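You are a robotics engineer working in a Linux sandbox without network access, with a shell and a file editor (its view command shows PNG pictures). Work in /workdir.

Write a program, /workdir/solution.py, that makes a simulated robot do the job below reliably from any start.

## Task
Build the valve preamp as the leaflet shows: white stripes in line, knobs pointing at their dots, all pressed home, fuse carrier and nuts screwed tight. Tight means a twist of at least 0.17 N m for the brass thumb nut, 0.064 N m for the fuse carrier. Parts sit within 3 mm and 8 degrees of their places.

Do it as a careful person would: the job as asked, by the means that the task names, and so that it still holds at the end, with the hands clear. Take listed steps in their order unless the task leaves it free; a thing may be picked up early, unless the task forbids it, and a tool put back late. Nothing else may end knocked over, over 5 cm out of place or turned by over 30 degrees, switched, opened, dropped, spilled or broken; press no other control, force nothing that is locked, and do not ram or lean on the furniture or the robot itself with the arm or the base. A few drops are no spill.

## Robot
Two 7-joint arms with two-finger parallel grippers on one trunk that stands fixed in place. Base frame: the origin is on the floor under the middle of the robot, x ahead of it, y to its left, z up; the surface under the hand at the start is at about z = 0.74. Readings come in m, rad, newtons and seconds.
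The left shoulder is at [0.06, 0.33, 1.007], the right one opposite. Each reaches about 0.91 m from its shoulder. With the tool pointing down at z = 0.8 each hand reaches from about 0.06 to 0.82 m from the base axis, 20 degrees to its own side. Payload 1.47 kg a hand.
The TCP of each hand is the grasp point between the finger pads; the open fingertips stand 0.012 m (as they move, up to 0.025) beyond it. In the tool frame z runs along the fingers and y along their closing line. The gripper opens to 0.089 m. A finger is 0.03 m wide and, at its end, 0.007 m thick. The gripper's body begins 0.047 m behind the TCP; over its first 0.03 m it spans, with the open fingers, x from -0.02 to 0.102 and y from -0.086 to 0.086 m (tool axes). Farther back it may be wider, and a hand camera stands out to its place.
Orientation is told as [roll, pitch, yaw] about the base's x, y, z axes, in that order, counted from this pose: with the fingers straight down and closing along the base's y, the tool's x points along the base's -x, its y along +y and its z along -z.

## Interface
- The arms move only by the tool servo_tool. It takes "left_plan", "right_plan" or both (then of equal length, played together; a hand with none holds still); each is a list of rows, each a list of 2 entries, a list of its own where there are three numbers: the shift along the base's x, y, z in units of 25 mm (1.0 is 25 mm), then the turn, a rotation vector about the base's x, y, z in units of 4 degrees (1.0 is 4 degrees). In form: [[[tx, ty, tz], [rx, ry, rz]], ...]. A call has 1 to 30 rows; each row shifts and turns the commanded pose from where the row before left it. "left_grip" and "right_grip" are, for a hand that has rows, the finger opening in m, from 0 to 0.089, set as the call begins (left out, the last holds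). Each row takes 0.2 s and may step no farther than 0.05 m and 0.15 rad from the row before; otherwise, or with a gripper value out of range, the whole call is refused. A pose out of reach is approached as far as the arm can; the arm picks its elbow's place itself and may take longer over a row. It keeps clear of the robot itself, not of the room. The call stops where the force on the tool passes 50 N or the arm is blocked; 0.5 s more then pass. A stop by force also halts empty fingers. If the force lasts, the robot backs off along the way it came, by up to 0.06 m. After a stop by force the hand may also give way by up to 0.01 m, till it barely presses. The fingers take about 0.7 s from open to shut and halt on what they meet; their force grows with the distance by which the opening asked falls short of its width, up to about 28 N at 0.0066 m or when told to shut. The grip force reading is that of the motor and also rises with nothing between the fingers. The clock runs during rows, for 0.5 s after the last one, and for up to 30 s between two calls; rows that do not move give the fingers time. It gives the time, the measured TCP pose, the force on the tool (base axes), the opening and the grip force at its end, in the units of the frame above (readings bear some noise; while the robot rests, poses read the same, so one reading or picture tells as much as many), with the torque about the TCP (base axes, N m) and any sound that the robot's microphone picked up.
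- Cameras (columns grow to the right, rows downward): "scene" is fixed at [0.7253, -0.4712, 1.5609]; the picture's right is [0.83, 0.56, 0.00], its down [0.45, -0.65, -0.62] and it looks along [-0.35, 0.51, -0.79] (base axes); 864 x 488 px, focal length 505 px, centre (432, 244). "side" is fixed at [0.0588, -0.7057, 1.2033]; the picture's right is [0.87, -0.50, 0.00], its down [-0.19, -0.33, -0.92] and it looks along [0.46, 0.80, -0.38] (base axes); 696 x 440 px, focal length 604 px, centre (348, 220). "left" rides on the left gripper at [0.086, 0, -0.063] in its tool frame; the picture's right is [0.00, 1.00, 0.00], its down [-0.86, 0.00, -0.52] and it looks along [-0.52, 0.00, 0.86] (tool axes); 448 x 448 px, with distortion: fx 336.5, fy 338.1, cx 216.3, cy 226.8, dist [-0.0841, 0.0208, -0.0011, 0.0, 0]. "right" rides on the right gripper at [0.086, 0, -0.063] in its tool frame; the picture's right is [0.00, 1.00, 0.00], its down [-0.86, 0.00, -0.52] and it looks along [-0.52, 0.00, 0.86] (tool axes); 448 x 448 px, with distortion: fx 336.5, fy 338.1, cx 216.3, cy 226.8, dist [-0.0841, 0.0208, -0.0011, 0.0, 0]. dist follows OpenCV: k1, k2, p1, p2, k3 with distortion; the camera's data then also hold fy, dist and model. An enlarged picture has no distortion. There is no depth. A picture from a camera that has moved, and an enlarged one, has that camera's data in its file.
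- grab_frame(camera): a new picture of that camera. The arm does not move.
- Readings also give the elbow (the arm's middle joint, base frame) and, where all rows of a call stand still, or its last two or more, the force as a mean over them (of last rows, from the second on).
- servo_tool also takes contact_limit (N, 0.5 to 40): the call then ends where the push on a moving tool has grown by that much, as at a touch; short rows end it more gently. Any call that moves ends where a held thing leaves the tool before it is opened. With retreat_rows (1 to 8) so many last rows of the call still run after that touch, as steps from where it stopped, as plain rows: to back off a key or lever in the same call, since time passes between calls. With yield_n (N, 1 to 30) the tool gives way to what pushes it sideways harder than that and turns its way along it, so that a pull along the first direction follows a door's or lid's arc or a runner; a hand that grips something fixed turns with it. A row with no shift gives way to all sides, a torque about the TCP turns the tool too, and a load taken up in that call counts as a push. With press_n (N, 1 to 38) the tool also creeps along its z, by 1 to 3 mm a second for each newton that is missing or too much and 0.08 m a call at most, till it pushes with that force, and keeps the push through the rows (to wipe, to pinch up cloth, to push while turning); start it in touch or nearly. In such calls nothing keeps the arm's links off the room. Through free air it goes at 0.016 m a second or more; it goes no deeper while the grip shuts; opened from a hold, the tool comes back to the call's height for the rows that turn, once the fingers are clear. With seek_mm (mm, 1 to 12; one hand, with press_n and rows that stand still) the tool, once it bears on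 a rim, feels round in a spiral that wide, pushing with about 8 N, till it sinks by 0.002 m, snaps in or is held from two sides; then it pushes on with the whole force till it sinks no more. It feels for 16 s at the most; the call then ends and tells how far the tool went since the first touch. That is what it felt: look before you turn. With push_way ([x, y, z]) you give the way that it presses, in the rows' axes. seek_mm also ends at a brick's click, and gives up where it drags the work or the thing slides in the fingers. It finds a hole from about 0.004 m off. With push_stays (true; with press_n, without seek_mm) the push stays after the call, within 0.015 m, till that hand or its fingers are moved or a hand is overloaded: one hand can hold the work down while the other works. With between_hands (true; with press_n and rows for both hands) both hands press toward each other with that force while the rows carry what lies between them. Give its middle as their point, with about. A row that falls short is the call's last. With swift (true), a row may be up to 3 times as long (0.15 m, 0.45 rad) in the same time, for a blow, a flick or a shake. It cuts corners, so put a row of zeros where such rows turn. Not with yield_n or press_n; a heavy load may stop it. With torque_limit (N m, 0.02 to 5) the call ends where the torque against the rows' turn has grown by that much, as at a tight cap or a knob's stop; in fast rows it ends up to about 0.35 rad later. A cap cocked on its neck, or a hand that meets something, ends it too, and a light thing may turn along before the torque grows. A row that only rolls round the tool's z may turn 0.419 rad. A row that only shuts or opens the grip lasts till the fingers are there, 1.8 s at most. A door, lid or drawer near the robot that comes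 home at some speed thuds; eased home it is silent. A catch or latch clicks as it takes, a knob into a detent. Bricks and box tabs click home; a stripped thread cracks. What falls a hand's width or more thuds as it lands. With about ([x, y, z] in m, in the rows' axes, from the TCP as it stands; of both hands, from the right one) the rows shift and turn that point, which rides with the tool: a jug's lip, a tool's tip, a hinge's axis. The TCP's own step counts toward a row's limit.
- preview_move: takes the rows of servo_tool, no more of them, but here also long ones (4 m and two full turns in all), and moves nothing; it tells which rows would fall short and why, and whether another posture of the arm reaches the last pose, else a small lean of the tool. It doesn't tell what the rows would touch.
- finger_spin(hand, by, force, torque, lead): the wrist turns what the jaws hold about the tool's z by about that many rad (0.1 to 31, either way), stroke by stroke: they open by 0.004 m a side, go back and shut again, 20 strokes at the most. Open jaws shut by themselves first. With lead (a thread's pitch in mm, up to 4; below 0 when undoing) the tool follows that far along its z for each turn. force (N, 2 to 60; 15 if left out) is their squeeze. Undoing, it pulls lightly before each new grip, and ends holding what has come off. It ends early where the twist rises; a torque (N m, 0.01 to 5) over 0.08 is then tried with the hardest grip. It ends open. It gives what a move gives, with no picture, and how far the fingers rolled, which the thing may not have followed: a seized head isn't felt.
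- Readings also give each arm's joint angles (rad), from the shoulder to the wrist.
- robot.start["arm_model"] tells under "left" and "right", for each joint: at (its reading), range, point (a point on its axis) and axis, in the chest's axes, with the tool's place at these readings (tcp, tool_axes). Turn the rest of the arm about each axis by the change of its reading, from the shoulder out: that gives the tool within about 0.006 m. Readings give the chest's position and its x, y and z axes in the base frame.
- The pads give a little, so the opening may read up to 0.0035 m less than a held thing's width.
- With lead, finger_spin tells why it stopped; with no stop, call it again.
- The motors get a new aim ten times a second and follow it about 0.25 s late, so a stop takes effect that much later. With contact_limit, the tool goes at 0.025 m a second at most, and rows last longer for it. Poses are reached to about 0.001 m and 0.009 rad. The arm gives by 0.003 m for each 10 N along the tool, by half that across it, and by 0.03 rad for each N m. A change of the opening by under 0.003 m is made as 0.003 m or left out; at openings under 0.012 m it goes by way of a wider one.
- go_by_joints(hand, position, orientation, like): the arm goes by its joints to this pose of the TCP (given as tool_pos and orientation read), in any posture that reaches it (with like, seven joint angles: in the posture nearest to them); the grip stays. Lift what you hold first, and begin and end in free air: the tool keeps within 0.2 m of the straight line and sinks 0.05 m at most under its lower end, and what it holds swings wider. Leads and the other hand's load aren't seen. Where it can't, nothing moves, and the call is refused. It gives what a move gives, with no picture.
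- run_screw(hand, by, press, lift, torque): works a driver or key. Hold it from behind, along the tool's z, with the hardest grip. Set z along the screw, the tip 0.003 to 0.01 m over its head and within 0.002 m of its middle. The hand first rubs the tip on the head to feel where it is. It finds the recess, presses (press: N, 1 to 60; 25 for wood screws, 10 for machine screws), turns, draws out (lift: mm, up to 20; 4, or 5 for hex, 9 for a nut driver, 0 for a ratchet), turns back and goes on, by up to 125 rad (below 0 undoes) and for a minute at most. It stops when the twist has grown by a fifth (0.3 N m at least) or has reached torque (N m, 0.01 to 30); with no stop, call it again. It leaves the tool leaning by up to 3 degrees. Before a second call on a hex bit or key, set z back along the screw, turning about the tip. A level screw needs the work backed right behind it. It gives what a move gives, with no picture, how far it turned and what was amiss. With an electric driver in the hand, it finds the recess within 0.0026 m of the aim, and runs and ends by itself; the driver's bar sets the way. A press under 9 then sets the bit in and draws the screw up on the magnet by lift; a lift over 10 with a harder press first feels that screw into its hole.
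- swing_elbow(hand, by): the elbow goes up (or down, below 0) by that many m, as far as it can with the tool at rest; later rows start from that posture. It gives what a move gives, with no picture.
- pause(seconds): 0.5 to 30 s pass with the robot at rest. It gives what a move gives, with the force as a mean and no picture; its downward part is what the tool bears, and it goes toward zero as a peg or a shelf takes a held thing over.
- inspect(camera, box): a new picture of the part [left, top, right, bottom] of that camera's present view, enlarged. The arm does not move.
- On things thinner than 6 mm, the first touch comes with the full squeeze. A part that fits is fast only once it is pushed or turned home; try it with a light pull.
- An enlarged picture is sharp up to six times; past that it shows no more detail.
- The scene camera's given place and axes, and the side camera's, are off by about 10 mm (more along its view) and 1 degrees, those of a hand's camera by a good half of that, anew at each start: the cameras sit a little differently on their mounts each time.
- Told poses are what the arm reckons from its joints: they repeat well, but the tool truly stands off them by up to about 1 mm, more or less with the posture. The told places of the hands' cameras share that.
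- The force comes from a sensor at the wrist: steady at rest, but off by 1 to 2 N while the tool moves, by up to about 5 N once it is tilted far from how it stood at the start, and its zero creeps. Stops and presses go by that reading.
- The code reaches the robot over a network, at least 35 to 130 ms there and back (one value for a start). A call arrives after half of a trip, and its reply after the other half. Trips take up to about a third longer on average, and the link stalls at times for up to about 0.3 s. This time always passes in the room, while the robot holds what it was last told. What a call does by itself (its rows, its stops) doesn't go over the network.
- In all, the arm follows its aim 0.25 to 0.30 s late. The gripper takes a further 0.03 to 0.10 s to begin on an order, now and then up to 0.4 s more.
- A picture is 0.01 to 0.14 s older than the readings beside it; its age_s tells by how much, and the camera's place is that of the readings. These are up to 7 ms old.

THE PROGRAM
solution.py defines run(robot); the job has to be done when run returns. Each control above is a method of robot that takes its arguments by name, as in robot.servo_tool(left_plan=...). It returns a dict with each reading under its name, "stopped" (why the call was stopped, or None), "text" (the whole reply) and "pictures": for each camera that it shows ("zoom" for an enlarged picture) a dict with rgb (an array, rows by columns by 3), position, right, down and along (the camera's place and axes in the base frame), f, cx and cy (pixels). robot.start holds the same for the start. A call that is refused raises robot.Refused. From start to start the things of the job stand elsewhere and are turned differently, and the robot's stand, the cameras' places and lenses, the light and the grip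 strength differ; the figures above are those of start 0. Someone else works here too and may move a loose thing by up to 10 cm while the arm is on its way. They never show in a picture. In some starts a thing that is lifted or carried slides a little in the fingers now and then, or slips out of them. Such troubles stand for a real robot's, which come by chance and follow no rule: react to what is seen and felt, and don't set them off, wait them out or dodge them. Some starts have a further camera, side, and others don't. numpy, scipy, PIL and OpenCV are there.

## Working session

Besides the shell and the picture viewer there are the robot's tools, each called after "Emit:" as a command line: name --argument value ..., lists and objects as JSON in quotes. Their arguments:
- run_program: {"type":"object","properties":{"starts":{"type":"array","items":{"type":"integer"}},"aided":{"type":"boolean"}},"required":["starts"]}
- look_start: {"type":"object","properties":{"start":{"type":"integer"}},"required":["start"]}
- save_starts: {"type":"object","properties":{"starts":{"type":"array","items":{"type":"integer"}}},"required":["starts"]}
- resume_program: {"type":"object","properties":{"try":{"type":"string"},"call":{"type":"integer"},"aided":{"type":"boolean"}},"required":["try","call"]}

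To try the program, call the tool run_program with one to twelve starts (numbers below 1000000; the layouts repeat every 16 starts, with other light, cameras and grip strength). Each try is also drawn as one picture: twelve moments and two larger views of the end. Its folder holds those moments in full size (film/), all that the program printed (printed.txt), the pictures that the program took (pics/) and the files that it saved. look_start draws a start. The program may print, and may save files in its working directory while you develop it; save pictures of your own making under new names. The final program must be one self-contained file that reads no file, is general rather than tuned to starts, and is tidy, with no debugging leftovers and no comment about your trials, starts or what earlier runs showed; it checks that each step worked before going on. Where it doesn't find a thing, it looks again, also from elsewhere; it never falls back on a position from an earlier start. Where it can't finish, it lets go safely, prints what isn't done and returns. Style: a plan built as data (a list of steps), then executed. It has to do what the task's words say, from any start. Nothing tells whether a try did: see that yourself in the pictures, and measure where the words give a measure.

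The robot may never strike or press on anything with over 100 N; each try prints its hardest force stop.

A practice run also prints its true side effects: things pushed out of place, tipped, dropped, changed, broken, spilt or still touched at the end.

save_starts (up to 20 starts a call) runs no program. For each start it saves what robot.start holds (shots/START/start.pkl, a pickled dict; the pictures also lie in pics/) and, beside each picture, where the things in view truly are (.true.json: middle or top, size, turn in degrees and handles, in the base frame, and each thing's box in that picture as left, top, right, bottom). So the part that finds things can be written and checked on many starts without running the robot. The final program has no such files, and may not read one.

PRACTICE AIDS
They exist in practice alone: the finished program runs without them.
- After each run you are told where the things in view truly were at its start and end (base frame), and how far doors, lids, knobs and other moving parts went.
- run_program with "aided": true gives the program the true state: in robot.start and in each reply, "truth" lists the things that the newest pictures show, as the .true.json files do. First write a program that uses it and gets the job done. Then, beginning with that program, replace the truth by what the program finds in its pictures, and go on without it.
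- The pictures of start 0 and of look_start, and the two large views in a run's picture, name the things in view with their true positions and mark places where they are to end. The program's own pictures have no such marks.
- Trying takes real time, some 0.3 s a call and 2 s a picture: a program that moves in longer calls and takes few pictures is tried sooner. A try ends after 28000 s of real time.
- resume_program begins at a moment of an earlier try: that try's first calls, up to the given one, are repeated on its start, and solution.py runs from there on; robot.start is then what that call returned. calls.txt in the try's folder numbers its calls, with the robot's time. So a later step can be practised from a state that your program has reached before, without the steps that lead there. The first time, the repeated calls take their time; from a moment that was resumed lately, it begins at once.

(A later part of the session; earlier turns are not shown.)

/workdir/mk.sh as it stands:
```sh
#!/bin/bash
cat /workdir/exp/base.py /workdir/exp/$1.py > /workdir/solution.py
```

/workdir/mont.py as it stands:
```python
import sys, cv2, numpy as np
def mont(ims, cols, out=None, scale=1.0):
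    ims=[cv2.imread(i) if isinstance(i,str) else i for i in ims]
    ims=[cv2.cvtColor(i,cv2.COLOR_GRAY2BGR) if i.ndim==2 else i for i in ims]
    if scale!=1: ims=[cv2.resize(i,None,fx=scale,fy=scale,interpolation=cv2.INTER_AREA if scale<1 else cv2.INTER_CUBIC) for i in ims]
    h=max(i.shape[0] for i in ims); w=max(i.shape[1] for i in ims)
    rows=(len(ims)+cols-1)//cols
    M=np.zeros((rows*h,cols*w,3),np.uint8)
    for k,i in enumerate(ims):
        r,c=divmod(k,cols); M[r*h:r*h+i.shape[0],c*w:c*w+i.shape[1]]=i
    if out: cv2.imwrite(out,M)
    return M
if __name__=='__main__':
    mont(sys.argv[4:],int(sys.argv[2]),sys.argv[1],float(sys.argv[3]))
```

Emit:
run_program --starts '[0,1,2,3]' --aided true

```text
start 0: the program ran to its end; ended at 45 s after 62 calls; force stops 0; side effects: none; picture: runs/006_start0/film.png
truly, at the start (base frame, m): preamp chassis middle [0.475, 0.115, 0.834], turned 82.0 degrees; black valve guard middle [0.478, -0.236, 0.766], turned 3.0 degrees; small valve middle [0.408, 0.341, 0.791], turned -87.0 degrees; small valve middle [0.548, 0.348, 0.791], turned -87.0 degrees; large valve middle [0.478, 0.345, 0.799], turned -87.0 degrees; red input transformer middle [0.478, 0.45, 0.769], turned -111.0 degrees; blue capacitor middle [0.431, -0.098, 0.793], turned -87.0 degrees; screening can middle [0.635, 0.403, 0.771], turned 138.0 degrees; brass thumb nut middle [0.331, 0.383, 0.76], turned -72.0 degrees; blue capacitor middle [0.501, -0.095, 0.793], turned -87.0 degrees; screening can middle [0.617, 0.481, 0.771], turned -155.0 degrees; brass thumb nut middle [0.357, 0.467, 0.76], turned 148.0 degrees; fuse carrier middle [0.31, -0.106, 0.762], turned -163.0 degrees; red pointer knob middle [0.449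, -0.175, 0.761], turned -158.0 degrees; blue pointer knob middle [0.54, -0.144, 0.761], turned -175.0 degrees; yellow pointer knob middle [0.349, -0.145, 0.761], turned -120.0 degrees
truly, at the end (base frame, m): preamp chassis middle [0.475, 0.115, 0.834], turned 82.0 degrees; black valve guard middle [0.478, -0.236, 0.766], turned 3.0 degrees; small valve middle [0.408, 0.341, 0.791], turned -87.0 degrees; small valve middle [0.548, 0.348, 0.791], turned -87.0 degrees; large valve middle [0.478, 0.345, 0.799], turned -87.0 degrees; red input transformer middle [0.478, 0.45, 0.769], turned -111.0 degrees; blue capacitor middle [0.431, -0.098, 0.793], turned -87.0 degrees; screening can middle [0.635, 0.403, 0.771], turned 138.0 degrees; brass thumb nut middle [0.331, 0.383, 0.76], turned -72.0 degrees; blue capacitor middle [0.501, -0.095, 0.793], turned -87.0 degrees; screening can middle [0.617, 0.481, 0.771], turned -155.0 degrees; brass thumb nut middle [0.357, 0.467, 0.76], turned 148.0 degrees; fuse carrier middle [0.31, -0.106, 0.762], turned -163.0 degrees; red pointer knob middle [0.449, -0.175, 0.761], turned -158.0 degrees; blue pointer knob middle [0.54, -0.144, 0.761], turned -175.0 degrees; yellow pointer knob middle [0.349, -0.145, 0.761], turned -120.0 degrees

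start 1: the program ran to its end; ended at 54 s after 62 calls; force stops 0; side effects: none; picture: runs/006_start1/film.png
truly, at the start (base frame, m): preamp chassis middle [0.516, 0.112, 0.834], turned -93.0 degrees; black valve guard middle [0.499, -0.248, 0.766], turned -3.0 degrees; small valve middle [0.491, 0.385, 0.769], turned 79.0 degrees; small valve middle [0.626, 0.327, 0.791], turned -93.0 degrees; large valve middle [0.556, 0.33, 0.799], turned -93.0 degrees; red input transformer middle [0.353, 0.15, 0.769], turned 51.0 degrees; blue capacitor middle [0.466, -0.106, 0.793], turned -93.0 degrees; screening can middle [0.709, 0.375, 0.771], turned 156.0 degrees; brass thumb nut middle [0.437, 0.439, 0.76], turned -26.0 degrees; blue capacitor middle [0.536, -0.109, 0.793], turned -93.0 degrees; screening can middle [0.402, 0.492, 0.77], turned -102.0 degrees; brass thumb nut middle [0.539, 0.472, 0.76], turned -22.0 degrees; fuse carrier middle [0.394, -0.029, 0.762], turned 24.0 degrees; red pointer knob middle [0.479, -0.18, 0.761], turned -54.0 degrees; blue pointer knob middle [0.569, -0.195, 0.761], turned 88.0 degrees; yellow pointer knob middle [0.343, -0.122, 0.761], turned 0.0 degrees
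truly, at the end (base frame, m): preamp chassis middle [0.516, 0.112, 0.834], turned -93.0 degrees; black valve guard middle [0.499, -0.248, 0.766], turned -3.0 degrees; small valve middle [0.491, 0.385, 0.769], turned 79.0 degrees; small valve middle [0.626, 0.327, 0.791], turned -93.0 degrees; large valve middle [0.556, 0.33, 0.799], turned -93.0 degrees; red input transformer middle [0.353, 0.15, 0.769], turned 51.0 degrees; blue capacitor middle [0.466, -0.106, 0.793], turned -93.0 degrees; screening can middle [0.709, 0.375, 0.771], turned 156.0 degrees; brass thumb nut middle [0.437, 0.439, 0.76], turned -26.0 degrees; blue capacitor middle [0.536, -0.109, 0.793], turned -93.0 degrees; screening can middle [0.402, 0.492, 0.77], turned -102.0 degrees; brass thumb nut middle [0.539, 0.472, 0.76], turned -22.0 degrees; fuse carrier middle [0.394, -0.029, 0.762], turned 24.0 degrees; red pointer knob middle [0.479, -0.18, 0.761], turned -54.0 degrees; blue pointer knob middle [0.569, -0.195, 0.761], turned 88.0 degrees; yellow pointer knob middle [0.343, -0.122, 0.761], turned 0.0 degrees

start 2: the program ran to its end; ended at 51 s after 62 calls; force stops 0; side effects: none; picture: runs/006_start2/film.png
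truly, at the start (base frame, m): preamp chassis middle [0.572, 0.124, 0.834], turned -83.0 degrees; black valve guard middle [0.587, -0.26, 0.766], turned 2.0 degrees; small valve middle [0.523, 0.318, 0.791], turned -88.0 degrees; small valve middle [0.663, 0.324, 0.791], turned -88.0 degrees; large valve middle [0.593, 0.321, 0.799], turned -88.0 degrees; red input transformer middle [0.427, 0.106, 0.769], turned 75.0 degrees; blue capacitor middle [0.541, -0.122, 0.793], turned -88.0 degrees; screening can middle [0.411, 0.44, 0.771], turned 171.0 degrees; brass thumb nut middle [0.468, 0.459, 0.76], turned 67.0 degrees; blue capacitor middle [0.611, -0.119, 0.793], turned -88.0 degrees; screening can middle [0.698, 0.383, 0.771], turned -151.0 degrees; brass thumb nut middle [0.515, 0.388, 0.76], turned -88.0 degrees; fuse carrier middle [0.409, -0.119, 0.754], turned 152.0 degrees; red pointer knob middle [0.514, -0.195, 0.761], turned 38.0 degrees; blue pointer knob middle [0.646, -0.167, 0.761], turned -21.0 degrees; yellow pointer knob middle [0.435, -0.216, 0.761], turned -30.0 degrees
truly, at the end (base frame, m): preamp chassis middle [0.572, 0.124, 0.834], turned -83.0 degrees; black valve guard middle [0.587, -0.26, 0.766], turned 2.0 degrees; small valve middle [0.523, 0.318, 0.791], turned -88.0 degrees; small valve middle [0.663, 0.324, 0.791], turned -88.0 degrees; large valve middle [0.593, 0.321, 0.799], turned -88.0 degrees; red input transformer middle [0.427, 0.106, 0.769], turned 75.0 degrees; blue capacitor middle [0.541, -0.122, 0.793], turned -88.0 degrees; screening can middle [0.411, 0.44, 0.771], turned 171.0 degrees; brass thumb nut middle [0.468, 0.459, 0.76], turned 67.0 degrees; blue capacitor middle [0.611, -0.119, 0.793], turned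 -88.0 degrees; screening can middle [0.698, 0.383, 0.771], turned -151.0 degrees; brass thumb nut middle [0.515, 0.388, 0.76], turned -88.0 degrees; fuse carrier middle [0.409, -0.119, 0.754], turned 152.0 degrees; red pointer knob middle [0.514, -0.195, 0.761], turned 38.0 degrees; blue pointer knob middle [0.646, -0.167, 0.761], turned -21.0 degrees; yellow pointer knob middle [0.435, -0.216, 0.761], turned -30.0 degrees

start 3: the program ran to its end; ended at 50 s after 62 calls; force stops 0; side effects: none; picture: runs/006_start3/film.png
truly, at the start (base frame, m): preamp chassis middle [0.643, 0.047, 0.834], turned -87.0 degrees; black valve guard middle [0.659, -0.312, 0.766], turned 3.0 degrees; small valve middle [0.571, 0.223, 0.767], turned 103.0 degrees; small valve middle [0.733, 0.272, 0.791], turned -87.0 degrees; large valve middle [0.663, 0.268, 0.799], turned -87.0 degrees; red input transformer middle [0.505, 0.196, 0.769], turned 54.0 degrees; blue capacitor middle [0.613, -0.174, 0.793], turned -87.0 degrees; screening can middle [0.623, 0.403, 0.771], turned -35.0 degrees; brass thumb nut middle [0.47, 0.295, 0.76], turned -65.0 degrees; blue capacitor middle [0.683, -0.171, 0.793], turned -87.0 degrees; screening can middle [0.529, 0.356, 0.771], turned -149.0 degrees; brass thumb nut middle [0.611, 0.338, 0.76], turned -4.0 degrees; fuse carrier middle [0.537, -0.14, 0.761], turned 70.0 degrees; red pointer knob middle [0.588, -0.223, 0.761], turned 176.0 degrees; blue pointer knob middle [0.73, -0.191, 0.761], turned 45.0 degrees; yellow pointer knob middle [0.513, -0.223, 0.761], turned -45.0 degrees
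truly, at the end (base frame, m): preamp chassis middle [0.643, 0.047, 0.834], turned -87.0 degrees; black valve guard middle [0.659, -0.312, 0.766], turned 3.0 degrees; small valve middle [0.571, 0.223, 0.767], turned 103.0 degrees; small valve middle [0.733, 0.272, 0.791], turned -87.0 degrees; large valve middle [0.663, 0.268, 0.799], turned -87.0 degrees; red input transformer middle [0.505, 0.196, 0.769], turned 54.0 degrees; blue capacitor middle [0.613, -0.174, 0.793], turned -87.0 degrees; screening can middle [0.623, 0.403, 0.771], turned -35.0 degrees; brass thumb nut middle [0.47, 0.295, 0.76], turned -65.0 degrees; blue capacitor middle [0.683, -0.171, 0.793], turned -87.0 degrees; screening can middle [0.529, 0.356, 0.771], turned -149.0 degrees; brass thumb nut middle [0.611, 0.338, 0.76], turned -4.0 degrees; fuse carrier middle [0.537, -0.14, 0.761], turned 70.0 degrees; red pointer knob middle [0.588, -0.223, 0.761], turned 176.0 degrees; blue pointer knob middle [0.73, -0.191, 0.761], turned 45.0 degrees; yellow pointer knob middle [0.513, -0.223, 0.761], turned -45.0 degrees
```

```bash
cd /workdir; ls runs; ls runs/*start3; df -h . | tail -1
```

```text
002_start2
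004_start1
005_start1
006_start0
006_start1
006_start2
006_start3
calls.txt
film
film.png
pics
printed.txt
solution.py
views.pkl
/dev/vda        252G  1.7G   80G   3% /
```

Emit:
run_program --starts '[4,5,6,7,8,9,10,11,12,13,14,15]' --aided true

```text
start 4: the program ran to its end; ended at 54 s after 62 calls; force stops 0; side effects: none; picture: runs/007_start4/film.png
truly, at the start (base frame, m): preamp chassis middle [0.513, 0.005, 0.834], turned 91.0 degrees; black valve guard middle [0.506, -0.392, 0.766], turned 0.0 degrees; small valve middle [0.47, 0.188, 0.791], turned -90.0 degrees; small valve middle [0.61, 0.187, 0.791], turned -90.0 degrees; large valve middle [0.54, 0.188, 0.799], turned -90.0 degrees; red input transformer middle [0.37, 0.011, 0.769], turned -135.0 degrees; blue capacitor middle [0.467, -0.252, 0.793], turned -90.0 degrees; screening can middle [0.658, 0.283, 0.771], turned -150.0 degrees; brass thumb nut middle [0.367, 0.287, 0.76], turned 30.0 degrees; blue capacitor middle [0.537, -0.252, 0.793], turned -90.0 degrees; screening can middle [0.404, 0.341, 0.771], turned -93.0 degrees; brass thumb nut middle [0.5, 0.322, 0.76], turned 35.0 degrees; fuse carrier middle [0.417, -0.176, 0.761], turned 55.0 degrees; red pointer knob middle [0.496, -0.345, 0.761], turned -2.0 degrees; blue pointer knob middle [0.555, -0.322, 0.761], turned 132.0 degrees; yellow pointer knob middle [0.35, -0.335, 0.761], turned 131.0 degrees
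truly, at the end (base frame, m): preamp chassis middle [0.513, 0.005, 0.834], turned 91.0 degrees; black valve guard middle [0.506, -0.392, 0.766], turned 0.0 degrees; small valve middle [0.47, 0.188, 0.791], turned -90.0 degrees; small valve middle [0.61, 0.187, 0.791], turned -90.0 degrees; large valve middle [0.54, 0.188, 0.799], turned -90.0 degrees; red input transformer middle [0.37, 0.011, 0.769], turned -135.0 degrees; blue capacitor middle [0.467, -0.252, 0.793], turned -90.0 degrees; screening can middle [0.658, 0.283, 0.771], turned -150.0 degrees; brass thumb nut middle [0.367, 0.287, 0.76], turned 30.0 degrees; blue capacitor middle [0.537, -0.252, 0.793], turned -90.0 degrees; screening can middle [0.404, 0.341, 0.771], turned -93.0 degrees; brass thumb nut middle [0.5, 0.322, 0.76], turned 35.0 degrees; fuse carrier middle [0.417, -0.176, 0.761], turned 55.0 degrees; red pointer knob middle [0.496, -0.345, 0.761], turned -2.0 degrees; blue pointer knob middle [0.555, -0.322, 0.761], turned 132.0 degrees; yellow pointer knob middle [0.35, -0.335, 0.761], turned 131.0 degrees

start 5: the program ran to its end; ended at 58 s after 62 calls; force stops 0; side effects: none; picture: runs/007_start5/film.png
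truly, at the start (base frame, m): preamp chassis middle [0.547, -0.125, 0.834], turned -89.0 degrees; black valve guard middle [0.556, -0.485, 0.766], turned 1.0 degrees; small valve middle [0.517, 0.05, 0.786], turned -138.0 degrees; small valve middle [0.641, 0.098, 0.791], turned -89.0 degrees; large valve middle [0.571, 0.096, 0.799], turned -89.0 degrees; red input transformer middle [0.416, -0.041, 0.769], turned 13.0 degrees; blue capacitor middle [0.513, -0.346, 0.793], turned -89.0 degrees; screening can middle [0.743, 0.18, 0.771], turned 49.0 degrees; brass thumb nut middle [0.427, 0.192, 0.76], turned -26.0 degrees; blue capacitor middle [0.583, -0.344, 0.793], turned -89.0 degrees; screening can middle [0.626, 0.239, 0.771], turned -149.0 degrees; brass thumb nut middle [0.522, 0.133, 0.76], turned -174.0 degrees; fuse carrier middle [0.407, -0.296, 0.761], turned -88.0 degrees; red pointer knob middle [0.514, -0.416, 0.761], turned -77.0 degrees; blue pointer knob middle [0.636, -0.348, 0.761], turned 71.0 degrees; yellow pointer knob middle [0.469, -0.436, 0.761], turned -124.0 degrees
truly, at the end (base frame, m): preamp chassis middle [0.547, -0.125, 0.834], turned -89.0 degrees; black valve guard middle [0.556, -0.485, 0.766], turned 1.0 degrees; small valve middle [0.517, 0.05, 0.786], turned -138.0 degrees; small valve middle [0.641, 0.098, 0.791], turned -89.0 degrees; large valve middle [0.571, 0.096, 0.799], turned -89.0 degrees; red input transformer middle [0.416, -0.041, 0.769], turned 13.0 degrees; blue capacitor middle [0.513, -0.346, 0.793], turned -89.0 degrees; screening can middle [0.743, 0.18, 0.771], turned 49.0 degrees; brass thumb nut middle [0.427, 0.192, 0.76], turned -26.0 degrees; blue capacitor middle [0.583, -0.344, 0.793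], turned -89.0 degrees; screening can middle [0.626, 0.239, 0.771], turned -149.0 degrees; brass thumb nut middle [0.522, 0.133, 0.76], turned -174.0 degrees; fuse carrier middle [0.407, -0.296, 0.761], turned -88.0 degrees; red pointer knob middle [0.514, -0.416, 0.761], turned -77.0 degrees; blue pointer knob middle [0.636, -0.348, 0.761], turned 71.0 degrees; yellow pointer knob middle [0.469, -0.436, 0.761], turned -124.0 degrees

start 6: the program ran to its end; ended at 54 s after 62 calls; force stops 0; side effects: none; picture: runs/007_start6/film.png
truly, at the start (base frame, m): preamp chassis middle [0.441, 0.048, 0.834], turned 86.0 degrees; black valve guard middle [0.508, -0.285, 0.766], turned 4.0 degrees; small valve middle [0.432, 0.291, 0.791], turned -86.0 degrees; small valve middle [0.571, 0.3, 0.791], turned -86.0 degrees; large valve middle [0.501, 0.296, 0.799], turned -86.0 degrees; red input transformer middle [0.338, 0.242, 0.769], turned -92.0 degrees; blue capacitor middle [0.459, -0.148, 0.793], turned -86.0 degrees; screening can middle [0.302, 0.415, 0.771], turned 129.0 degrees; brass thumb nut middle [0.381, 0.373, 0.76], turned 8.0 degrees; blue capacitor middle [0.529, -0.143, 0.793], turned -86.0 degrees; screening can middle [0.482, 0.45, 0.771], turned 58.0 degrees; brass thumb nut middle [0.423, 0.393, 0.76], turned 75.0 degrees; fuse carrier middle [0.389, -0.152, 0.774], turned -86.0 degrees; red pointer knob middle [0.505, -0.214, 0.761], turned -4.0 degrees; blue pointer knob middle [0.582, -0.217, 0.761], turned -41.0 degrees; yellow pointer knob middle [0.427, -0.216, 0.761], turned -69.0 degrees
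truly, at the end (base frame, m): preamp chassis middle [0.441, 0.048, 0.834], turned 86.0 degrees; black valve guard middle [0.508, -0.285, 0.766], turned 4.0 degrees; small valve middle [0.432, 0.291, 0.791], turned -86.0 degrees; small valve middle [0.571, 0.3, 0.791], turned -86.0 degrees; large valve middle [0.501, 0.296, 0.799], turned -86.0 degrees; red input transformer middle [0.338, 0.242, 0.769], turned -92.0 degrees; blue capacitor middle [0.459, -0.148, 0.793], turned -86.0 degrees; screening can middle [0.302, 0.415, 0.771], turned 129.0 degrees; brass thumb nut middle [0.381, 0.373, 0.76], turned 8.0 degrees; blue capacitor middle [0.529, -0.143, 0.793], turned -86.0 degrees; screening can middle [0.482, 0.45, 0.771], turned 58.0 degrees; brass thumb nut middle [0.423, 0.393, 0.76], turned 75.0 degrees; fuse carrier middle [0.389, -0.152, 0.774], turned -86.0 degrees; red pointer knob middle [0.505, -0.214, 0.761], turned -4.0 degrees; blue pointer knob middle [0.582, -0.217, 0.761], turned -41.0 degrees; yellow pointer knob middle [0.427, -0.216, 0.761], turned -69.0 degrees

start 7: the program ran to its end; ended at 52 s after 62 calls; force stops 0; side effects: none; picture: runs/007_start7/film.png
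truly, at the start (base frame, m): preamp chassis middle [0.544, 0.119, 0.834], turned -90.0 degrees; black valve guard middle [0.547, -0.241, 0.766], turned 0.0 degrees; small valve middle [0.502, 0.339, 0.791], turned -90.0 degrees; small valve middle [0.635, 0.296, 0.786], turned -167.0 degrees; large valve middle [0.572, 0.34, 0.799], turned -90.0 degrees; red input transformer middle [0.402, 0.488, 0.769], turned 140.0 degrees; blue capacitor middle [0.506, -0.101, 0.793], turned -90.0 degrees; screening can middle [0.597, 0.468, 0.77], turned -98.0 degrees; brass thumb nut middle [0.455, 0.377, 0.76], turned 43.0 degrees; blue capacitor middle [0.576, -0.1, 0.793], turned -90.0 degrees; screening can middle [0.558, 0.414, 0.771], turned 123.0 degrees; brass thumb nut middle [0.497, 0.409, 0.76], turned -90.0 degrees; fuse carrier middle [0.436, -0.102, 0.774], turned -90.0 degrees; red pointer knob middle [0.498, -0.311, 0.752], turned -171.0 degrees; blue pointer knob middle [0.547, -0.149, 0.761], turned 141.0 degrees; yellow pointer knob middle [0.377, -0.181, 0.761], turned 174.0 degrees
truly, at the end (base frame, m): preamp chassis middle [0.544, 0.119, 0.834], turned -90.0 degrees; black valve guard middle [0.547, -0.241, 0.766], turned 0.0 degrees; small valve middle [0.502, 0.339, 0.791], turned -90.0 degrees; small valve middle [0.635, 0.296, 0.786], turned -167.0 degrees; large valve middle [0.572, 0.34, 0.799], turned -90.0 degrees; red input transformer middle [0.402, 0.488, 0.769], turned 140.0 degrees; blue capacitor middle [0.506, -0.101, 0.793], turned -90.0 degrees; screening can middle [0.597, 0.468, 0.77], turned -98.0 degrees; brass thumb nut middle [0.455, 0.377, 0.76], turned 43.0 degrees; blue capacitor middle [0.576, -0.1, 0.793], turned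 -90.0 degrees; screening can middle [0.558, 0.414, 0.771], turned 123.0 degrees; brass thumb nut middle [0.497, 0.409, 0.76], turned -90.0 degrees; fuse carrier middle [0.436, -0.102, 0.774], turned -90.0 degrees; red pointer knob middle [0.498, -0.311, 0.752], turned -171.0 degrees; blue pointer knob middle [0.547, -0.149, 0.761], turned 141.0 degrees; yellow pointer knob middle [0.377, -0.181, 0.761], turned 174.0 degrees

start 8: the program ran to its end; ended at 50 s after 62 calls; force stops 0; side effects: none; picture: runs/007_start8/film.png
truly, at the start (base frame, m): preamp chassis middle [0.518, -0.039, 0.834], turned -93.0 degrees; black valve guard middle [0.497, -0.398, 0.766], turned -3.0 degrees; small valve middle [0.492, 0.137, 0.767], turned -85.0 degrees; small valve middle [0.626, 0.218, 0.767], turned -83.0 degrees; large valve middle [0.561, 0.179, 0.799], turned -93.0 degrees; red input transformer middle [0.478, 0.254, 0.769], turned -92.0 degrees; blue capacitor middle [0.465, -0.256, 0.793], turned -93.0 degrees; screening can middle [0.703, 0.215, 0.771], turned -179.0 degrees; brass thumb nut middle [0.381, 0.291, 0.76], turned 39.0 degrees; blue capacitor middle [0.535, -0.26, 0.793], turned -93.0 degrees; screening can middle [0.469, 0.339, 0.77], turned -151.0 degrees; brass thumb nut middle [0.541, 0.235, 0.76], turned 107.0 degrees; fuse carrier middle [0.371, -0.215, 0.761], turned -81.0 degrees; red pointer knob middle [0.479, -0.321, 0.761], turned -86.0 degrees; blue pointer knob middle [0.549, -0.32, 0.761], turned 76.0 degrees; yellow pointer knob middle [0.414, -0.32, 0.761], turned -47.0 degrees
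truly, at the end (base frame, m): preamp chassis middle [0.518, -0.039, 0.834], turned -93.0 degrees; black valve guard middle [0.497, -0.398, 0.766], turned -3.0 degrees; small valve middle [0.492, 0.137, 0.767], turned -85.0 degrees; small valve middle [0.626, 0.218, 0.767], turned -83.0 degrees; large valve middle [0.561, 0.179, 0.799], turned -93.0 degrees; red input transformer middle [0.478, 0.254, 0.769], turned -92.0 degrees; blue capacitor middle [0.465, -0.256, 0.793], turned -93.0 degrees; screening can middle [0.703, 0.215, 0.771], turned -179.0 degrees; brass thumb nut middle [0.381, 0.291, 0.76], turned 39.0 degrees; blue capacitor middle [0.535, -0.26, 0.793], turned -93.0 degrees; screening can middle [0.469, 0.339, 0.77], turned -151.0 degrees; brass thumb nut middle [0.541, 0.235, 0.76], turned 107.0 degrees; fuse carrier middle [0.371, -0.215, 0.761], turned -81.0 degrees; red pointer knob middle [0.479, -0.321, 0.761], turned -86.0 degrees; blue pointer knob middle [0.549, -0.32, 0.761], turned 76.0 degrees; yellow pointer knob middle [0.414, -0.32, 0.761], turned -47.0 degrees

start 9: the program ran to its end; ended at 50 s after 62 calls; force stops 0; side effects: none; picture: runs/007_start9/film.png
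truly, at the start (base frame, m): preamp chassis middle [0.561, -0.012, 0.834], turned -91.0 degrees; black valve guard middle [0.552, -0.372, 0.766], turned -1.0 degrees; small valve middle [0.51, 0.164, 0.767], turned 103.0 degrees; small valve middle [0.696, 0.244, 0.767], turned 101.0 degrees; large valve middle [0.596, 0.207, 0.799], turned -91.0 degrees; red input transformer middle [0.77, 0.279, 0.769], turned -78.0 degrees; blue capacitor middle [0.515, -0.231, 0.793], turned -91.0 degrees; screening can middle [0.428, 0.072, 0.771], turned -37.0 degrees; brass thumb nut middle [0.458, 0.281, 0.76], turned -91.0 degrees; blue capacitor middle [0.585, -0.232, 0.793], turned -91.0 degrees; screening can middle [0.575, 0.269, 0.771], turned -108.0 degrees; brass thumb nut middle [0.515, 0.333, 0.76], turned -150.0 degrees; fuse carrier middle [0.391, -0.124, 0.762], turned 152.0 degrees; red pointer knob middle [0.536, -0.282, 0.761], turned 19.0 degrees; blue pointer knob middle [0.583, -0.302, 0.761], turned -109.0 degrees; yellow pointer knob middle [0.455, -0.298, 0.761], turned 51.0 degrees
truly, at the end (base frame, m): preamp chassis middle [0.561, -0.012, 0.834], turned -91.0 degrees; black valve guard middle [0.552, -0.372, 0.766], turned -1.0 degrees; small valve middle [0.51, 0.164, 0.767], turned 103.0 degrees; small valve middle [0.696, 0.244, 0.767], turned 101.0 degrees; large valve middle [0.596, 0.207, 0.799], turned -91.0 degrees; red input transformer middle [0.77, 0.279, 0.769], turned -78.0 degrees; blue capacitor middle [0.515, -0.231, 0.793], turned -91.0 degrees; screening can middle [0.428, 0.072, 0.771], turned -37.0 degrees; brass thumb nut middle [0.458, 0.281, 0.76], turned -91.0 degrees; blue capacitor middle [0.585, -0.232, 0.793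], turned -91.0 degrees; screening can middle [0.575, 0.269, 0.771], turned -108.0 degrees; brass thumb nut middle [0.515, 0.333, 0.76], turned -150.0 degrees; fuse carrier middle [0.391, -0.124, 0.762], turned 152.0 degrees; red pointer knob middle [0.536, -0.282, 0.761], turned 19.0 degrees; blue pointer knob middle [0.583, -0.302, 0.761], turned -109.0 degrees; yellow pointer knob middle [0.455, -0.298, 0.761], turned 51.0 degrees

start 10: the program ran to its end; ended at 52 s after 62 calls; force stops 0; side effects: none; picture: runs/007_start10/film.png
truly, at the start (base frame, m): preamp chassis middle [0.434, -0.06, 0.834], turned -84.0 degrees; black valve guard middle [0.471, -0.418, 0.766], turned 6.0 degrees; small valve middle [0.344, 0.228, 0.767], turned 179.0 degrees; small valve middle [0.49, 0.22, 0.768], turned 112.0 degrees; large valve middle [0.442, 0.162, 0.799], turned -84.0 degrees; red input transformer middle [0.265, 0.031, 0.769], turned 3.0 degrees; blue capacitor middle [0.417, -0.283, 0.793], turned -84.0 degrees; screening can middle [0.525, 0.314, 0.771], turned -107.0 degrees; brass thumb nut middle [0.321, 0.276, 0.76], turned -150.0 degrees; blue capacitor middle [0.486, -0.276, 0.793], turned -84.0 degrees; screening can middle [0.559, 0.248, 0.771], turned -130.0 degrees; brass thumb nut middle [0.365, 0.293, 0.76], turned 98.0 degrees; fuse carrier middle [0.266, -0.264, 0.759], turned -167.0 degrees; red pointer knob middle [0.406, -0.362, 0.761], turned -127.0 degrees; blue pointer knob middle [0.477, -0.35, 0.761], turned 160.0 degrees; yellow pointer knob middle [0.326, -0.354, 0.761], turned 55.0 degrees
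truly, at the end (base frame, m): preamp chassis middle [0.434, -0.06, 0.834], turned -84.0 degrees; black valve guard middle [0.471, -0.418, 0.766], turned 6.0 degrees; small valve middle [0.344, 0.228, 0.767], turned 179.0 degrees; small valve middle [0.49, 0.22, 0.768], turned 112.0 degrees; large valve middle [0.442, 0.162, 0.799], turned -84.0 degrees; red input transformer middle [0.265, 0.031, 0.769], turned 3.0 degrees; blue capacitor middle [0.417, -0.283, 0.793], turned -84.0 degrees; screening can middle [0.525, 0.314, 0.771], turned -107.0 degrees; brass thumb nut middle [0.321, 0.276, 0.76], turned -150.0 degrees; blue capacitor middle [0.486, -0.276, 0.793], turned -84.0 degrees; screening can middle [0.559, 0.248, 0.771], turned -130.0 degrees; brass thumb nut middle [0.365, 0.293, 0.76], turned 98.0 degrees; fuse carrier middle [0.266, -0.264, 0.759], turned -167.0 degrees; red pointer knob middle [0.406, -0.362, 0.761], turned -127.0 degrees; blue pointer knob middle [0.477, -0.35, 0.761], turned 160.0 degrees; yellow pointer knob middle [0.326, -0.354, 0.761], turned 55.0 degrees

start 11: the program ran to its end; ended at 52 s after 62 calls; force stops 0; side effects: none; picture: runs/007_start11/film.png
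truly, at the start (base frame, m): preamp chassis middle [0.618, -0.042, 0.834], turned -86.0 degrees; black valve guard middle [0.645, -0.401, 0.766], turned 4.0 degrees; small valve middle [0.562, 0.175, 0.791], turned -86.0 degrees; small valve middle [0.69, 0.14, 0.767], turned -104.0 degrees; large valve middle [0.632, 0.18, 0.799], turned -86.0 degrees; red input transformer middle [0.461, 0.039, 0.769], turned -22.0 degrees; blue capacitor middle [0.595, -0.264, 0.793], turned -86.0 degrees; screening can middle [0.478, 0.221, 0.771], turned -98.0 degrees; brass thumb nut middle [0.465, 0.269, 0.76], turned 158.0 degrees; blue capacitor middle [0.664, -0.259, 0.793], turned -86.0 degrees; screening can middle [0.555, 0.33, 0.771], turned -89.0 degrees; brass thumb nut middle [0.552, 0.244, 0.76], turned -86.0 degrees; fuse carrier middle [0.546, -0.227, 0.762], turned -90.0 degrees; red pointer knob middle [0.6, -0.334, 0.761], turned -74.0 degrees; blue pointer knob middle [0.67, -0.329, 0.761], turned -104.0 degrees; yellow pointer knob middle [0.519, -0.345, 0.761], turned 49.0 degrees
truly, at the end (base frame, m): preamp chassis middle [0.618, -0.042, 0.834], turned -86.0 degrees; black valve guard middle [0.645, -0.401, 0.766], turned 4.0 degrees; small valve middle [0.562, 0.175, 0.791], turned -86.0 degrees; small valve middle [0.69, 0.14, 0.767], turned -104.0 degrees; large valve middle [0.632, 0.18, 0.799], turned -86.0 degrees; red input transformer middle [0.461, 0.039, 0.769], turned -22.0 degrees; blue capacitor middle [0.595, -0.264, 0.793], turned -86.0 degrees; screening can middle [0.478, 0.221, 0.771], turned -98.0 degrees; brass thumb nut middle [0.465, 0.269, 0.76], turned 158.0 degrees; blue capacitor middle [0.664, -0.259, 0.793], turned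 -86.0 degrees; screening can middle [0.555, 0.33, 0.771], turned -89.0 degrees; brass thumb nut middle [0.552, 0.244, 0.76], turned -86.0 degrees; fuse carrier middle [0.546, -0.227, 0.762], turned -90.0 degrees; red pointer knob middle [0.6, -0.334, 0.761], turned -74.0 degrees; blue pointer knob middle [0.67, -0.329, 0.761], turned -104.0 degrees; yellow pointer knob middle [0.519, -0.345, 0.761], turned 49.0 degrees

start 12: the program ran to its end; ended at 58 s after 62 calls; force stops 0; side effects: none; picture: runs/007_start12/film.png
truly, at the start (base frame, m): preamp chassis middle [0.445, -0.024, 0.834], turned -90.0 degrees; black valve guard middle [0.448, -0.384, 0.766], turned 0.0 degrees; small valve middle [0.404, 0.195, 0.791], turned -90.0 degrees; small valve middle [0.554, 0.253, 0.767], turned -22.0 degrees; large valve middle [0.474, 0.196, 0.799], turned -90.0 degrees; red input transformer middle [0.368, 0.263, 0.769], turned 39.0 degrees; blue capacitor middle [0.407, -0.245, 0.793], turned -90.0 degrees; screening can middle [0.507, 0.347, 0.771], turned -124.0 degrees; brass thumb nut middle [0.371, 0.321, 0.76], turned -151.0 degrees; blue capacitor middle [0.477, -0.244, 0.793], turned -90.0 degrees; screening can middle [0.642, 0.268, 0.771], turned -37.0 degrees; brass thumb nut middle [0.448, 0.277, 0.76], turned -111.0 degrees; fuse carrier middle [0.326, -0.15, 0.761], turned -74.0 degrees; red pointer knob middle [0.427, -0.299, 0.761], turned 78.0 degrees; blue pointer knob middle [0.477, -0.328, 0.761], turned -50.0 degrees; yellow pointer knob middle [0.349, -0.3, 0.761], turned -169.0 degrees
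truly, at the end (base frame, m): preamp chassis middle [0.445, -0.024, 0.834], turned -90.0 degrees; black valve guard middle [0.448, -0.384, 0.766], turned 0.0 degrees; small valve middle [0.404, 0.195, 0.791], turned -90.0 degrees; small valve middle [0.554, 0.253, 0.767], turned -22.0 degrees; large valve middle [0.474, 0.196, 0.799], turned -90.0 degrees; red input transformer middle [0.368, 0.263, 0.769], turned 39.0 degrees; blue capacitor middle [0.407, -0.245, 0.793], turned -90.0 degrees; screening can middle [0.507, 0.347, 0.771], turned -124.0 degrees; brass thumb nut middle [0.371, 0.321, 0.76], turned -151.0 degrees; blue capacitor middle [0.477, -0.244, 0.793], turned -90.0 degrees; screening can middle [0.642, 0.268, 0.771], turned -37.0 degrees; brass thumb nut middle [0.448, 0.277, 0.76], turned -111.0 degrees; fuse carrier middle [0.326, -0.15, 0.761], turned -74.0 degrees; red pointer knob middle [0.427, -0.299, 0.761], turned 78.0 degrees; blue pointer knob middle [0.477, -0.328, 0.761], turned -50.0 degrees; yellow pointer knob middle [0.349, -0.3, 0.761], turned -169.0 degrees

start 13: the program ran to its end; ended at 47 s after 62 calls; force stops 0; side effects: none; picture: runs/007_start13/film.png
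truly, at the start (base frame, m): preamp chassis middle [0.522, 0.069, 0.834], turned -91.0 degrees; black valve guard middle [0.514, -0.291, 0.766], turned -1.0 degrees; small valve middle [0.487, 0.29, 0.791], turned -91.0 degrees; small valve middle [0.627, 0.287, 0.791], turned -91.0 degrees; large valve middle [0.557, 0.288, 0.799], turned -91.0 degrees; red input transformer middle [0.372, 0.109, 0.769], turned -171.0 degrees; blue capacitor middle [0.477, -0.15, 0.793], turned -91.0 degrees; screening can middle [0.692, 0.362, 0.771], turned 132.0 degrees; brass thumb nut middle [0.383, 0.385, 0.76], turned -127.0 degrees; blue capacitor middle [0.547, -0.152, 0.793], turned -91.0 degrees; screening can middle [0.601, 0.337, 0.771], turned -93.0 degrees; brass thumb nut middle [0.523, 0.336, 0.76], turned -42.0 degrees; fuse carrier middle [0.433, -0.193, 0.761], turned -118.0 degrees; red pointer knob middle [0.476, -0.22, 0.761], turned -79.0 degrees; blue pointer knob middle [0.587, -0.231, 0.761], turned -154.0 degrees; yellow pointer knob middle [0.364, -0.232, 0.761], turned -171.0 degrees
truly, at the end (base frame, m): preamp chassis middle [0.522, 0.069, 0.834], turned -91.0 degrees; black valve guard middle [0.514, -0.291, 0.766], turned -1.0 degrees; small valve middle [0.487, 0.29, 0.791], turned -91.0 degrees; small valve middle [0.627, 0.287, 0.791], turned -91.0 degrees; large valve middle [0.557, 0.288, 0.799], turned -91.0 degrees; red input transformer middle [0.372, 0.109, 0.769], turned -171.0 degrees; blue capacitor middle [0.477, -0.15, 0.793], turned -91.0 degrees; screening can middle [0.692, 0.362, 0.771], turned 132.0 degrees; brass thumb nut middle [0.383, 0.385, 0.76], turned -127.0 degrees; blue capacitor middle [0.547, -0.152, 0.793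], turned -91.0 degrees; screening can middle [0.601, 0.337, 0.771], turned -93.0 degrees; brass thumb nut middle [0.523, 0.336, 0.76], turned -42.0 degrees; fuse carrier middle [0.433, -0.193, 0.761], turned -118.0 degrees; red pointer knob middle [0.476, -0.22, 0.761], turned -79.0 degrees; blue pointer knob middle [0.587, -0.231, 0.761], turned -154.0 degrees; yellow pointer knob middle [0.364, -0.232, 0.761], turned -171.0 degrees

start 14: the program ran to its end; ended at 57 s after 62 calls; force stops 0; side effects: none; picture: runs/007_start14/film.png
truly, at the start (base frame, m): preamp chassis middle [0.593, 0.065, 0.834], turned -85.0 degrees; black valve guard middle [0.621, -0.294, 0.766], turned 5.0 degrees; small valve middle [0.481, 0.225, 0.767], turned -89.0 degrees; small valve middle [0.679, 0.245, 0.767], turned -74.0 degrees; large valve middle [0.605, 0.287, 0.799], turned -85.0 degrees; red input transformer middle [0.455, 0.415, 0.769], turned 170.0 degrees; blue capacitor middle [0.57, -0.157, 0.793], turned -85.0 degrees; screening can middle [0.756, 0.391, 0.771], turned -84.0 degrees; brass thumb nut middle [0.433, 0.351, 0.76], turned -117.0 degrees; blue capacitor middle [0.64, -0.152, 0.793], turned -85.0 degrees; screening can middle [0.702, 0.446, 0.771], turned -74.0 degrees; brass thumb nut middle [0.542, 0.337, 0.76], turned -68.0 degrees; fuse carrier middle [0.441, -0.153, 0.762], turned -128.0 degrees; red pointer knob middle [0.58, -0.21, 0.761], turned 143.0 degrees; blue pointer knob middle [0.685, -0.224, 0.761], turned -65.0 degrees; yellow pointer knob middle [0.447, -0.223, 0.761], turned 119.0 degrees
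truly, at the end (base frame, m): preamp chassis middle [0.593, 0.065, 0.834], turned -85.0 degrees; black valve guard middle [0.621, -0.294, 0.766], turned 5.0 degrees; small valve middle [0.481, 0.225, 0.767], turned -89.0 degrees; small valve middle [0.679, 0.245, 0.767], turned -74.0 degrees; large valve middle [0.605, 0.287, 0.799], turned -85.0 degrees; red input transformer middle [0.455, 0.415, 0.769], turned 170.0 degrees; blue capacitor middle [0.57, -0.157, 0.793], turned -85.0 degrees; screening can middle [0.756, 0.391, 0.771], turned -84.0 degrees; brass thumb nut middle [0.433, 0.351, 0.76], turned -117.0 degrees; blue capacitor middle [0.64, -0.152, 0.793], turned -85.0 degrees; screening can middle [0.702, 0.446, 0.771], turned -74.0 degrees; brass thumb nut middle [0.542, 0.337, 0.76], turned -68.0 degrees; fuse carrier middle [0.441, -0.153, 0.762], turned -128.0 degrees; red pointer knob middle [0.58, -0.21, 0.761], turned 143.0 degrees; blue pointer knob middle [0.685, -0.224, 0.761], turned -65.0 degrees; yellow pointer knob middle [0.447, -0.223, 0.761], turned 119.0 degrees

start 15: the program ran to its end; ended at 45 s after 62 calls; force stops 0; side effects: none; picture: runs/007_start15/film.png
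truly, at the start (base frame, m): preamp chassis middle [0.524, -0.075, 0.834], turned -89.0 degrees; black valve guard middle [0.527, -0.435, 0.766], turned 1.0 degrees; small valve middle [0.429, 0.199, 0.767], turned -58.0 degrees; small valve middle [0.622, 0.146, 0.791], turned -89.0 degrees; large valve middle [0.552, 0.146, 0.799], turned -89.0 degrees; red input transformer middle [0.497, 0.19, 0.769], turned 83.0 degrees; blue capacitor middle [0.486, -0.295, 0.793], turned -89.0 degrees; screening can middle [0.683, 0.274, 0.771], turned 84.0 degrees; brass thumb nut middle [0.361, 0.229, 0.76], turned 177.0 degrees; blue capacitor middle [0.556, -0.294, 0.793], turned -89.0 degrees; screening can middle [0.726, 0.175, 0.771], turned -138.0 degrees; brass thumb nut middle [0.491, 0.269, 0.76], turned -179.0 degrees; fuse carrier middle [0.375, -0.224, 0.761], turned 89.0 degrees; red pointer knob middle [0.455, -0.353, 0.761], turned -167.0 degrees; blue pointer knob middle [0.556, -0.364, 0.761], turned -107.0 degrees; yellow pointer knob middle [0.346, -0.343, 0.752], turned -88.0 degrees
truly, at the end (base frame, m): preamp chassis middle [0.524, -0.075, 0.834], turned -89.0 degrees; black valve guard middle [0.527, -0.435, 0.766], turned 1.0 degrees; small valve middle [0.429, 0.199, 0.767], turned -58.0 degrees; small valve middle [0.622, 0.146, 0.791], turned -89.0 degrees; large valve middle [0.552, 0.146, 0.799], turned -89.0 degrees; red input transformer middle [0.497, 0.19, 0.769], turned 83.0 degrees; blue capacitor middle [0.486, -0.295, 0.793], turned -89.0 degrees; screening can middle [0.683, 0.274, 0.771], turned 84.0 degrees; brass thumb nut middle [0.361, 0.229, 0.76], turned 177.0 degrees; blue capacitor middle [0.556, -0.294, 0.793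], turned -89.0 degrees; screening can middle [0.726, 0.175, 0.771], turned -138.0 degrees; brass thumb nut middle [0.491, 0.269, 0.76], turned -179.0 degrees; fuse carrier middle [0.375, -0.224, 0.761], turned 89.0 degrees; red pointer knob middle [0.455, -0.353, 0.761], turned -167.0 degrees; blue pointer knob middle [0.556, -0.364, 0.761], turned -107.0 degrees; yellow pointer knob middle [0.346, -0.343, 0.752], turned -88.0 degrees
```

```bash
cd /workdir; mkdir -p data; for s in $(seq 0 15); do cp $(ls -d runs/00[67]_start$s)/views.pkl data/$s.pkl; done; cat > ds.py <<'E'
import pickle, cv2, numpy as np
def load(s):
    views,T=pickle.load(open(f'/workdir/data/{s}.pkl','rb'))
    out=[]
    for h,tag,z,q in views:
        z=dict(z); z['rgb']=cv2.imdecode(z['rgb'],1); out.append((h,tag,z,q))
    return out,T
E
python3 - <<'E'
from ds import *; from mont import mont
ims=[]
for s in range(16):
    V,T=load(s)
    L=[z['rgb'][::-1,::-1,::-1] for h,t,z,q in V if t=='leaf']
    ims.append(L[0])
mont(ims,4,'v/a.png')
E
```

```text
(no output)
```

View /workdir/v/a.png

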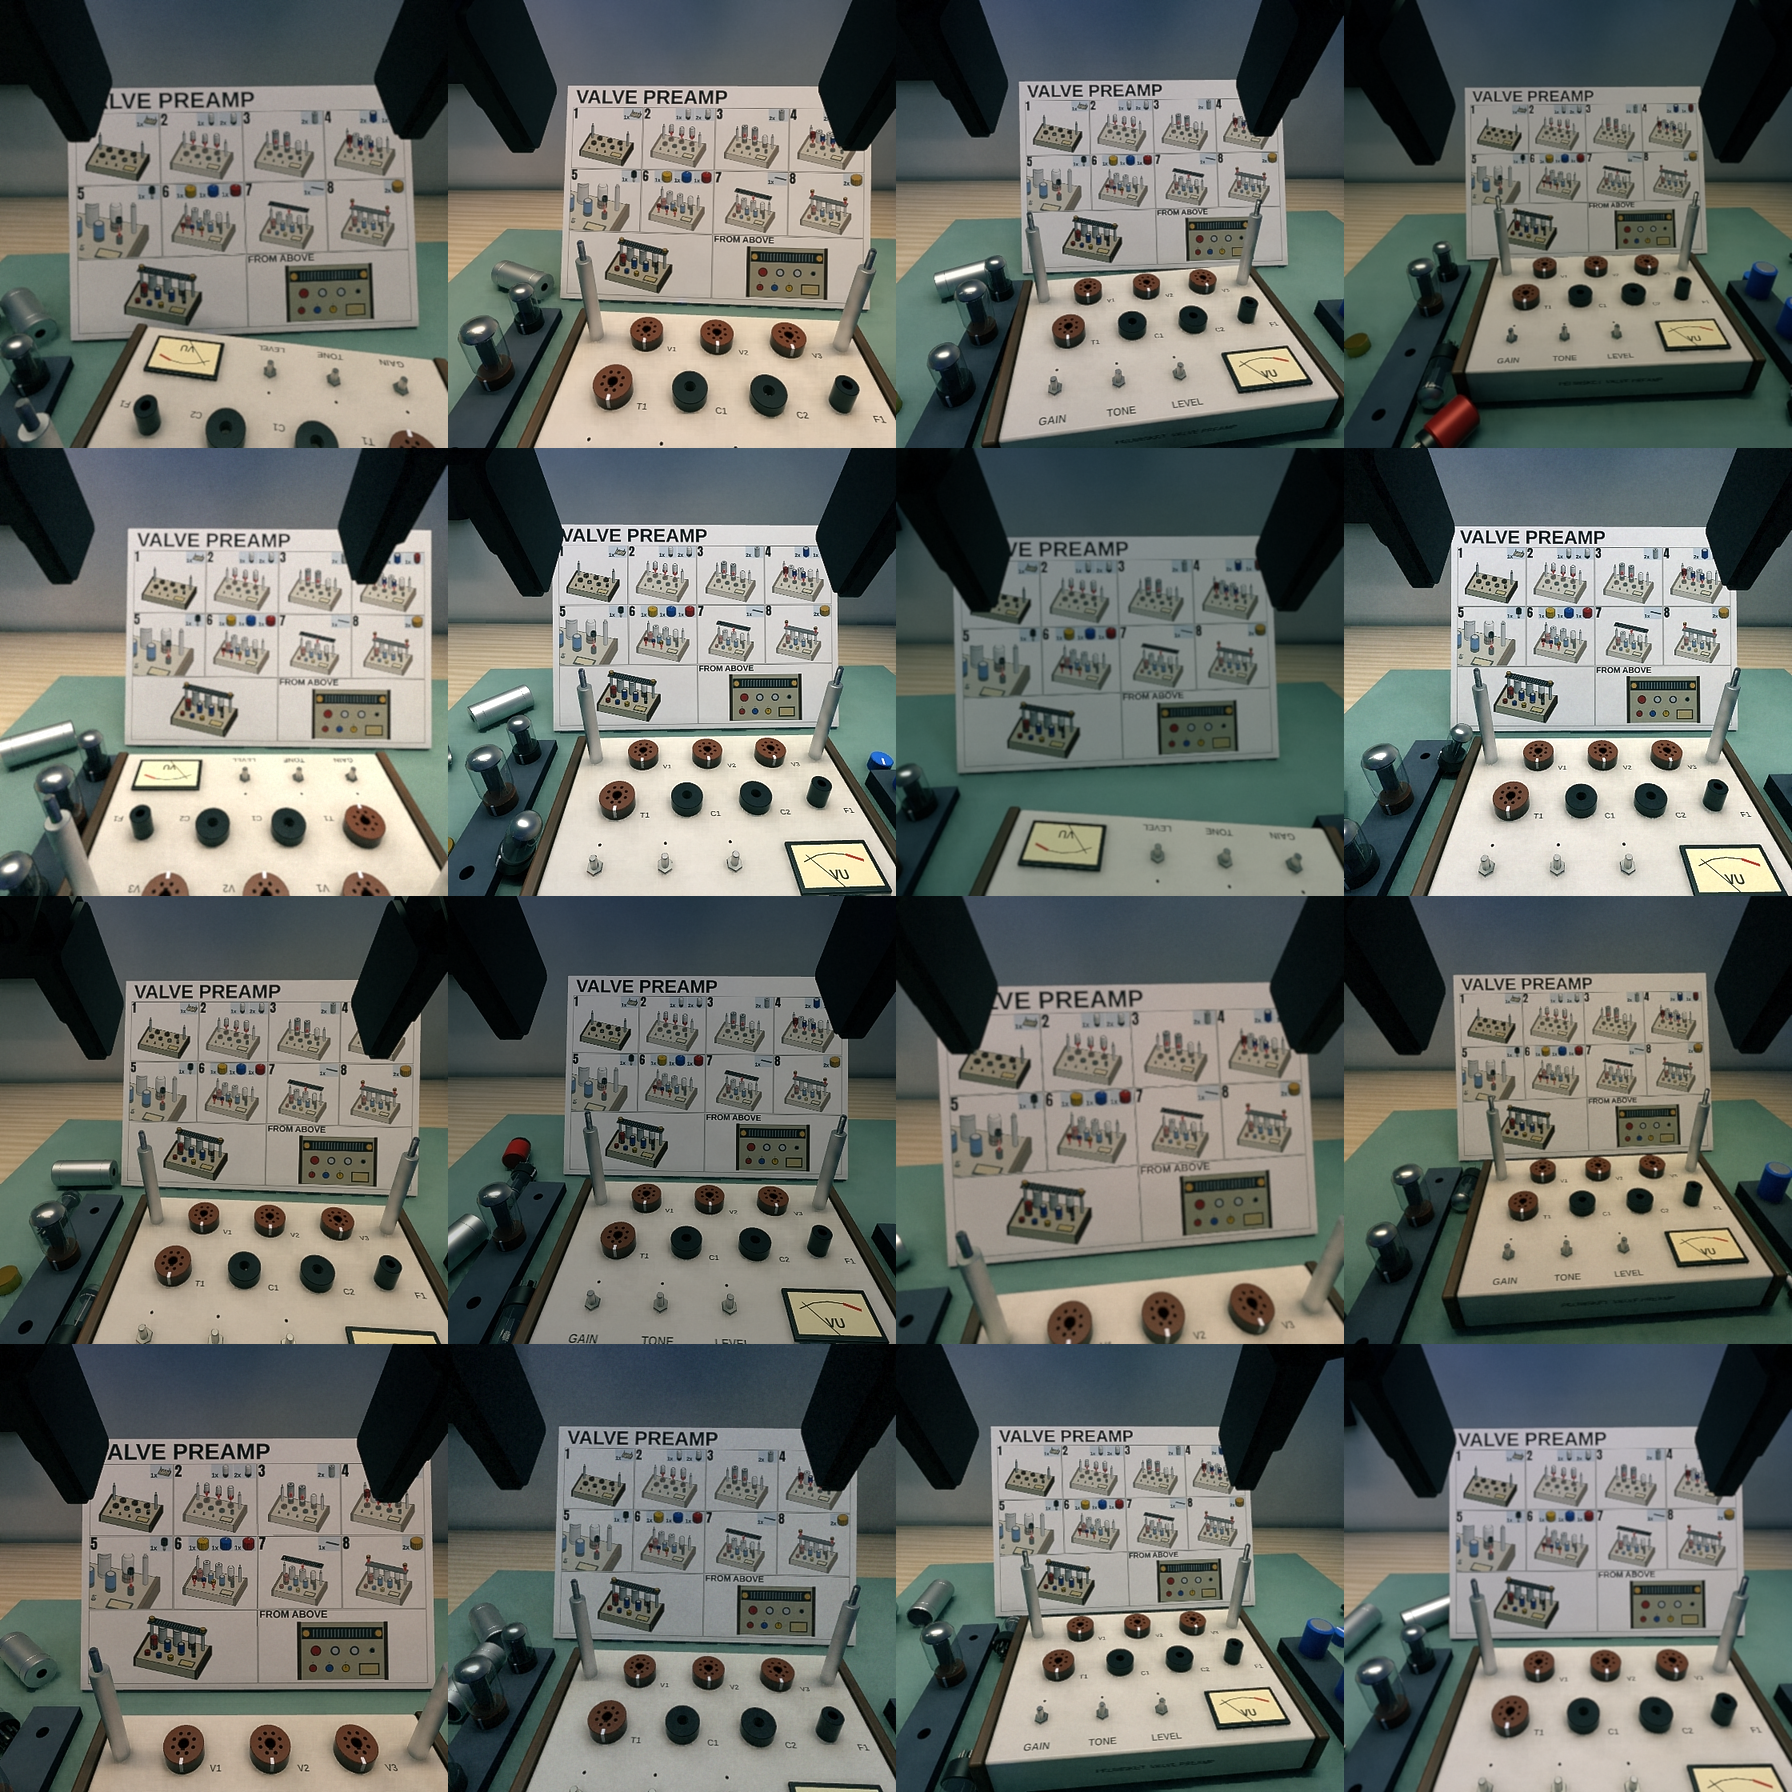

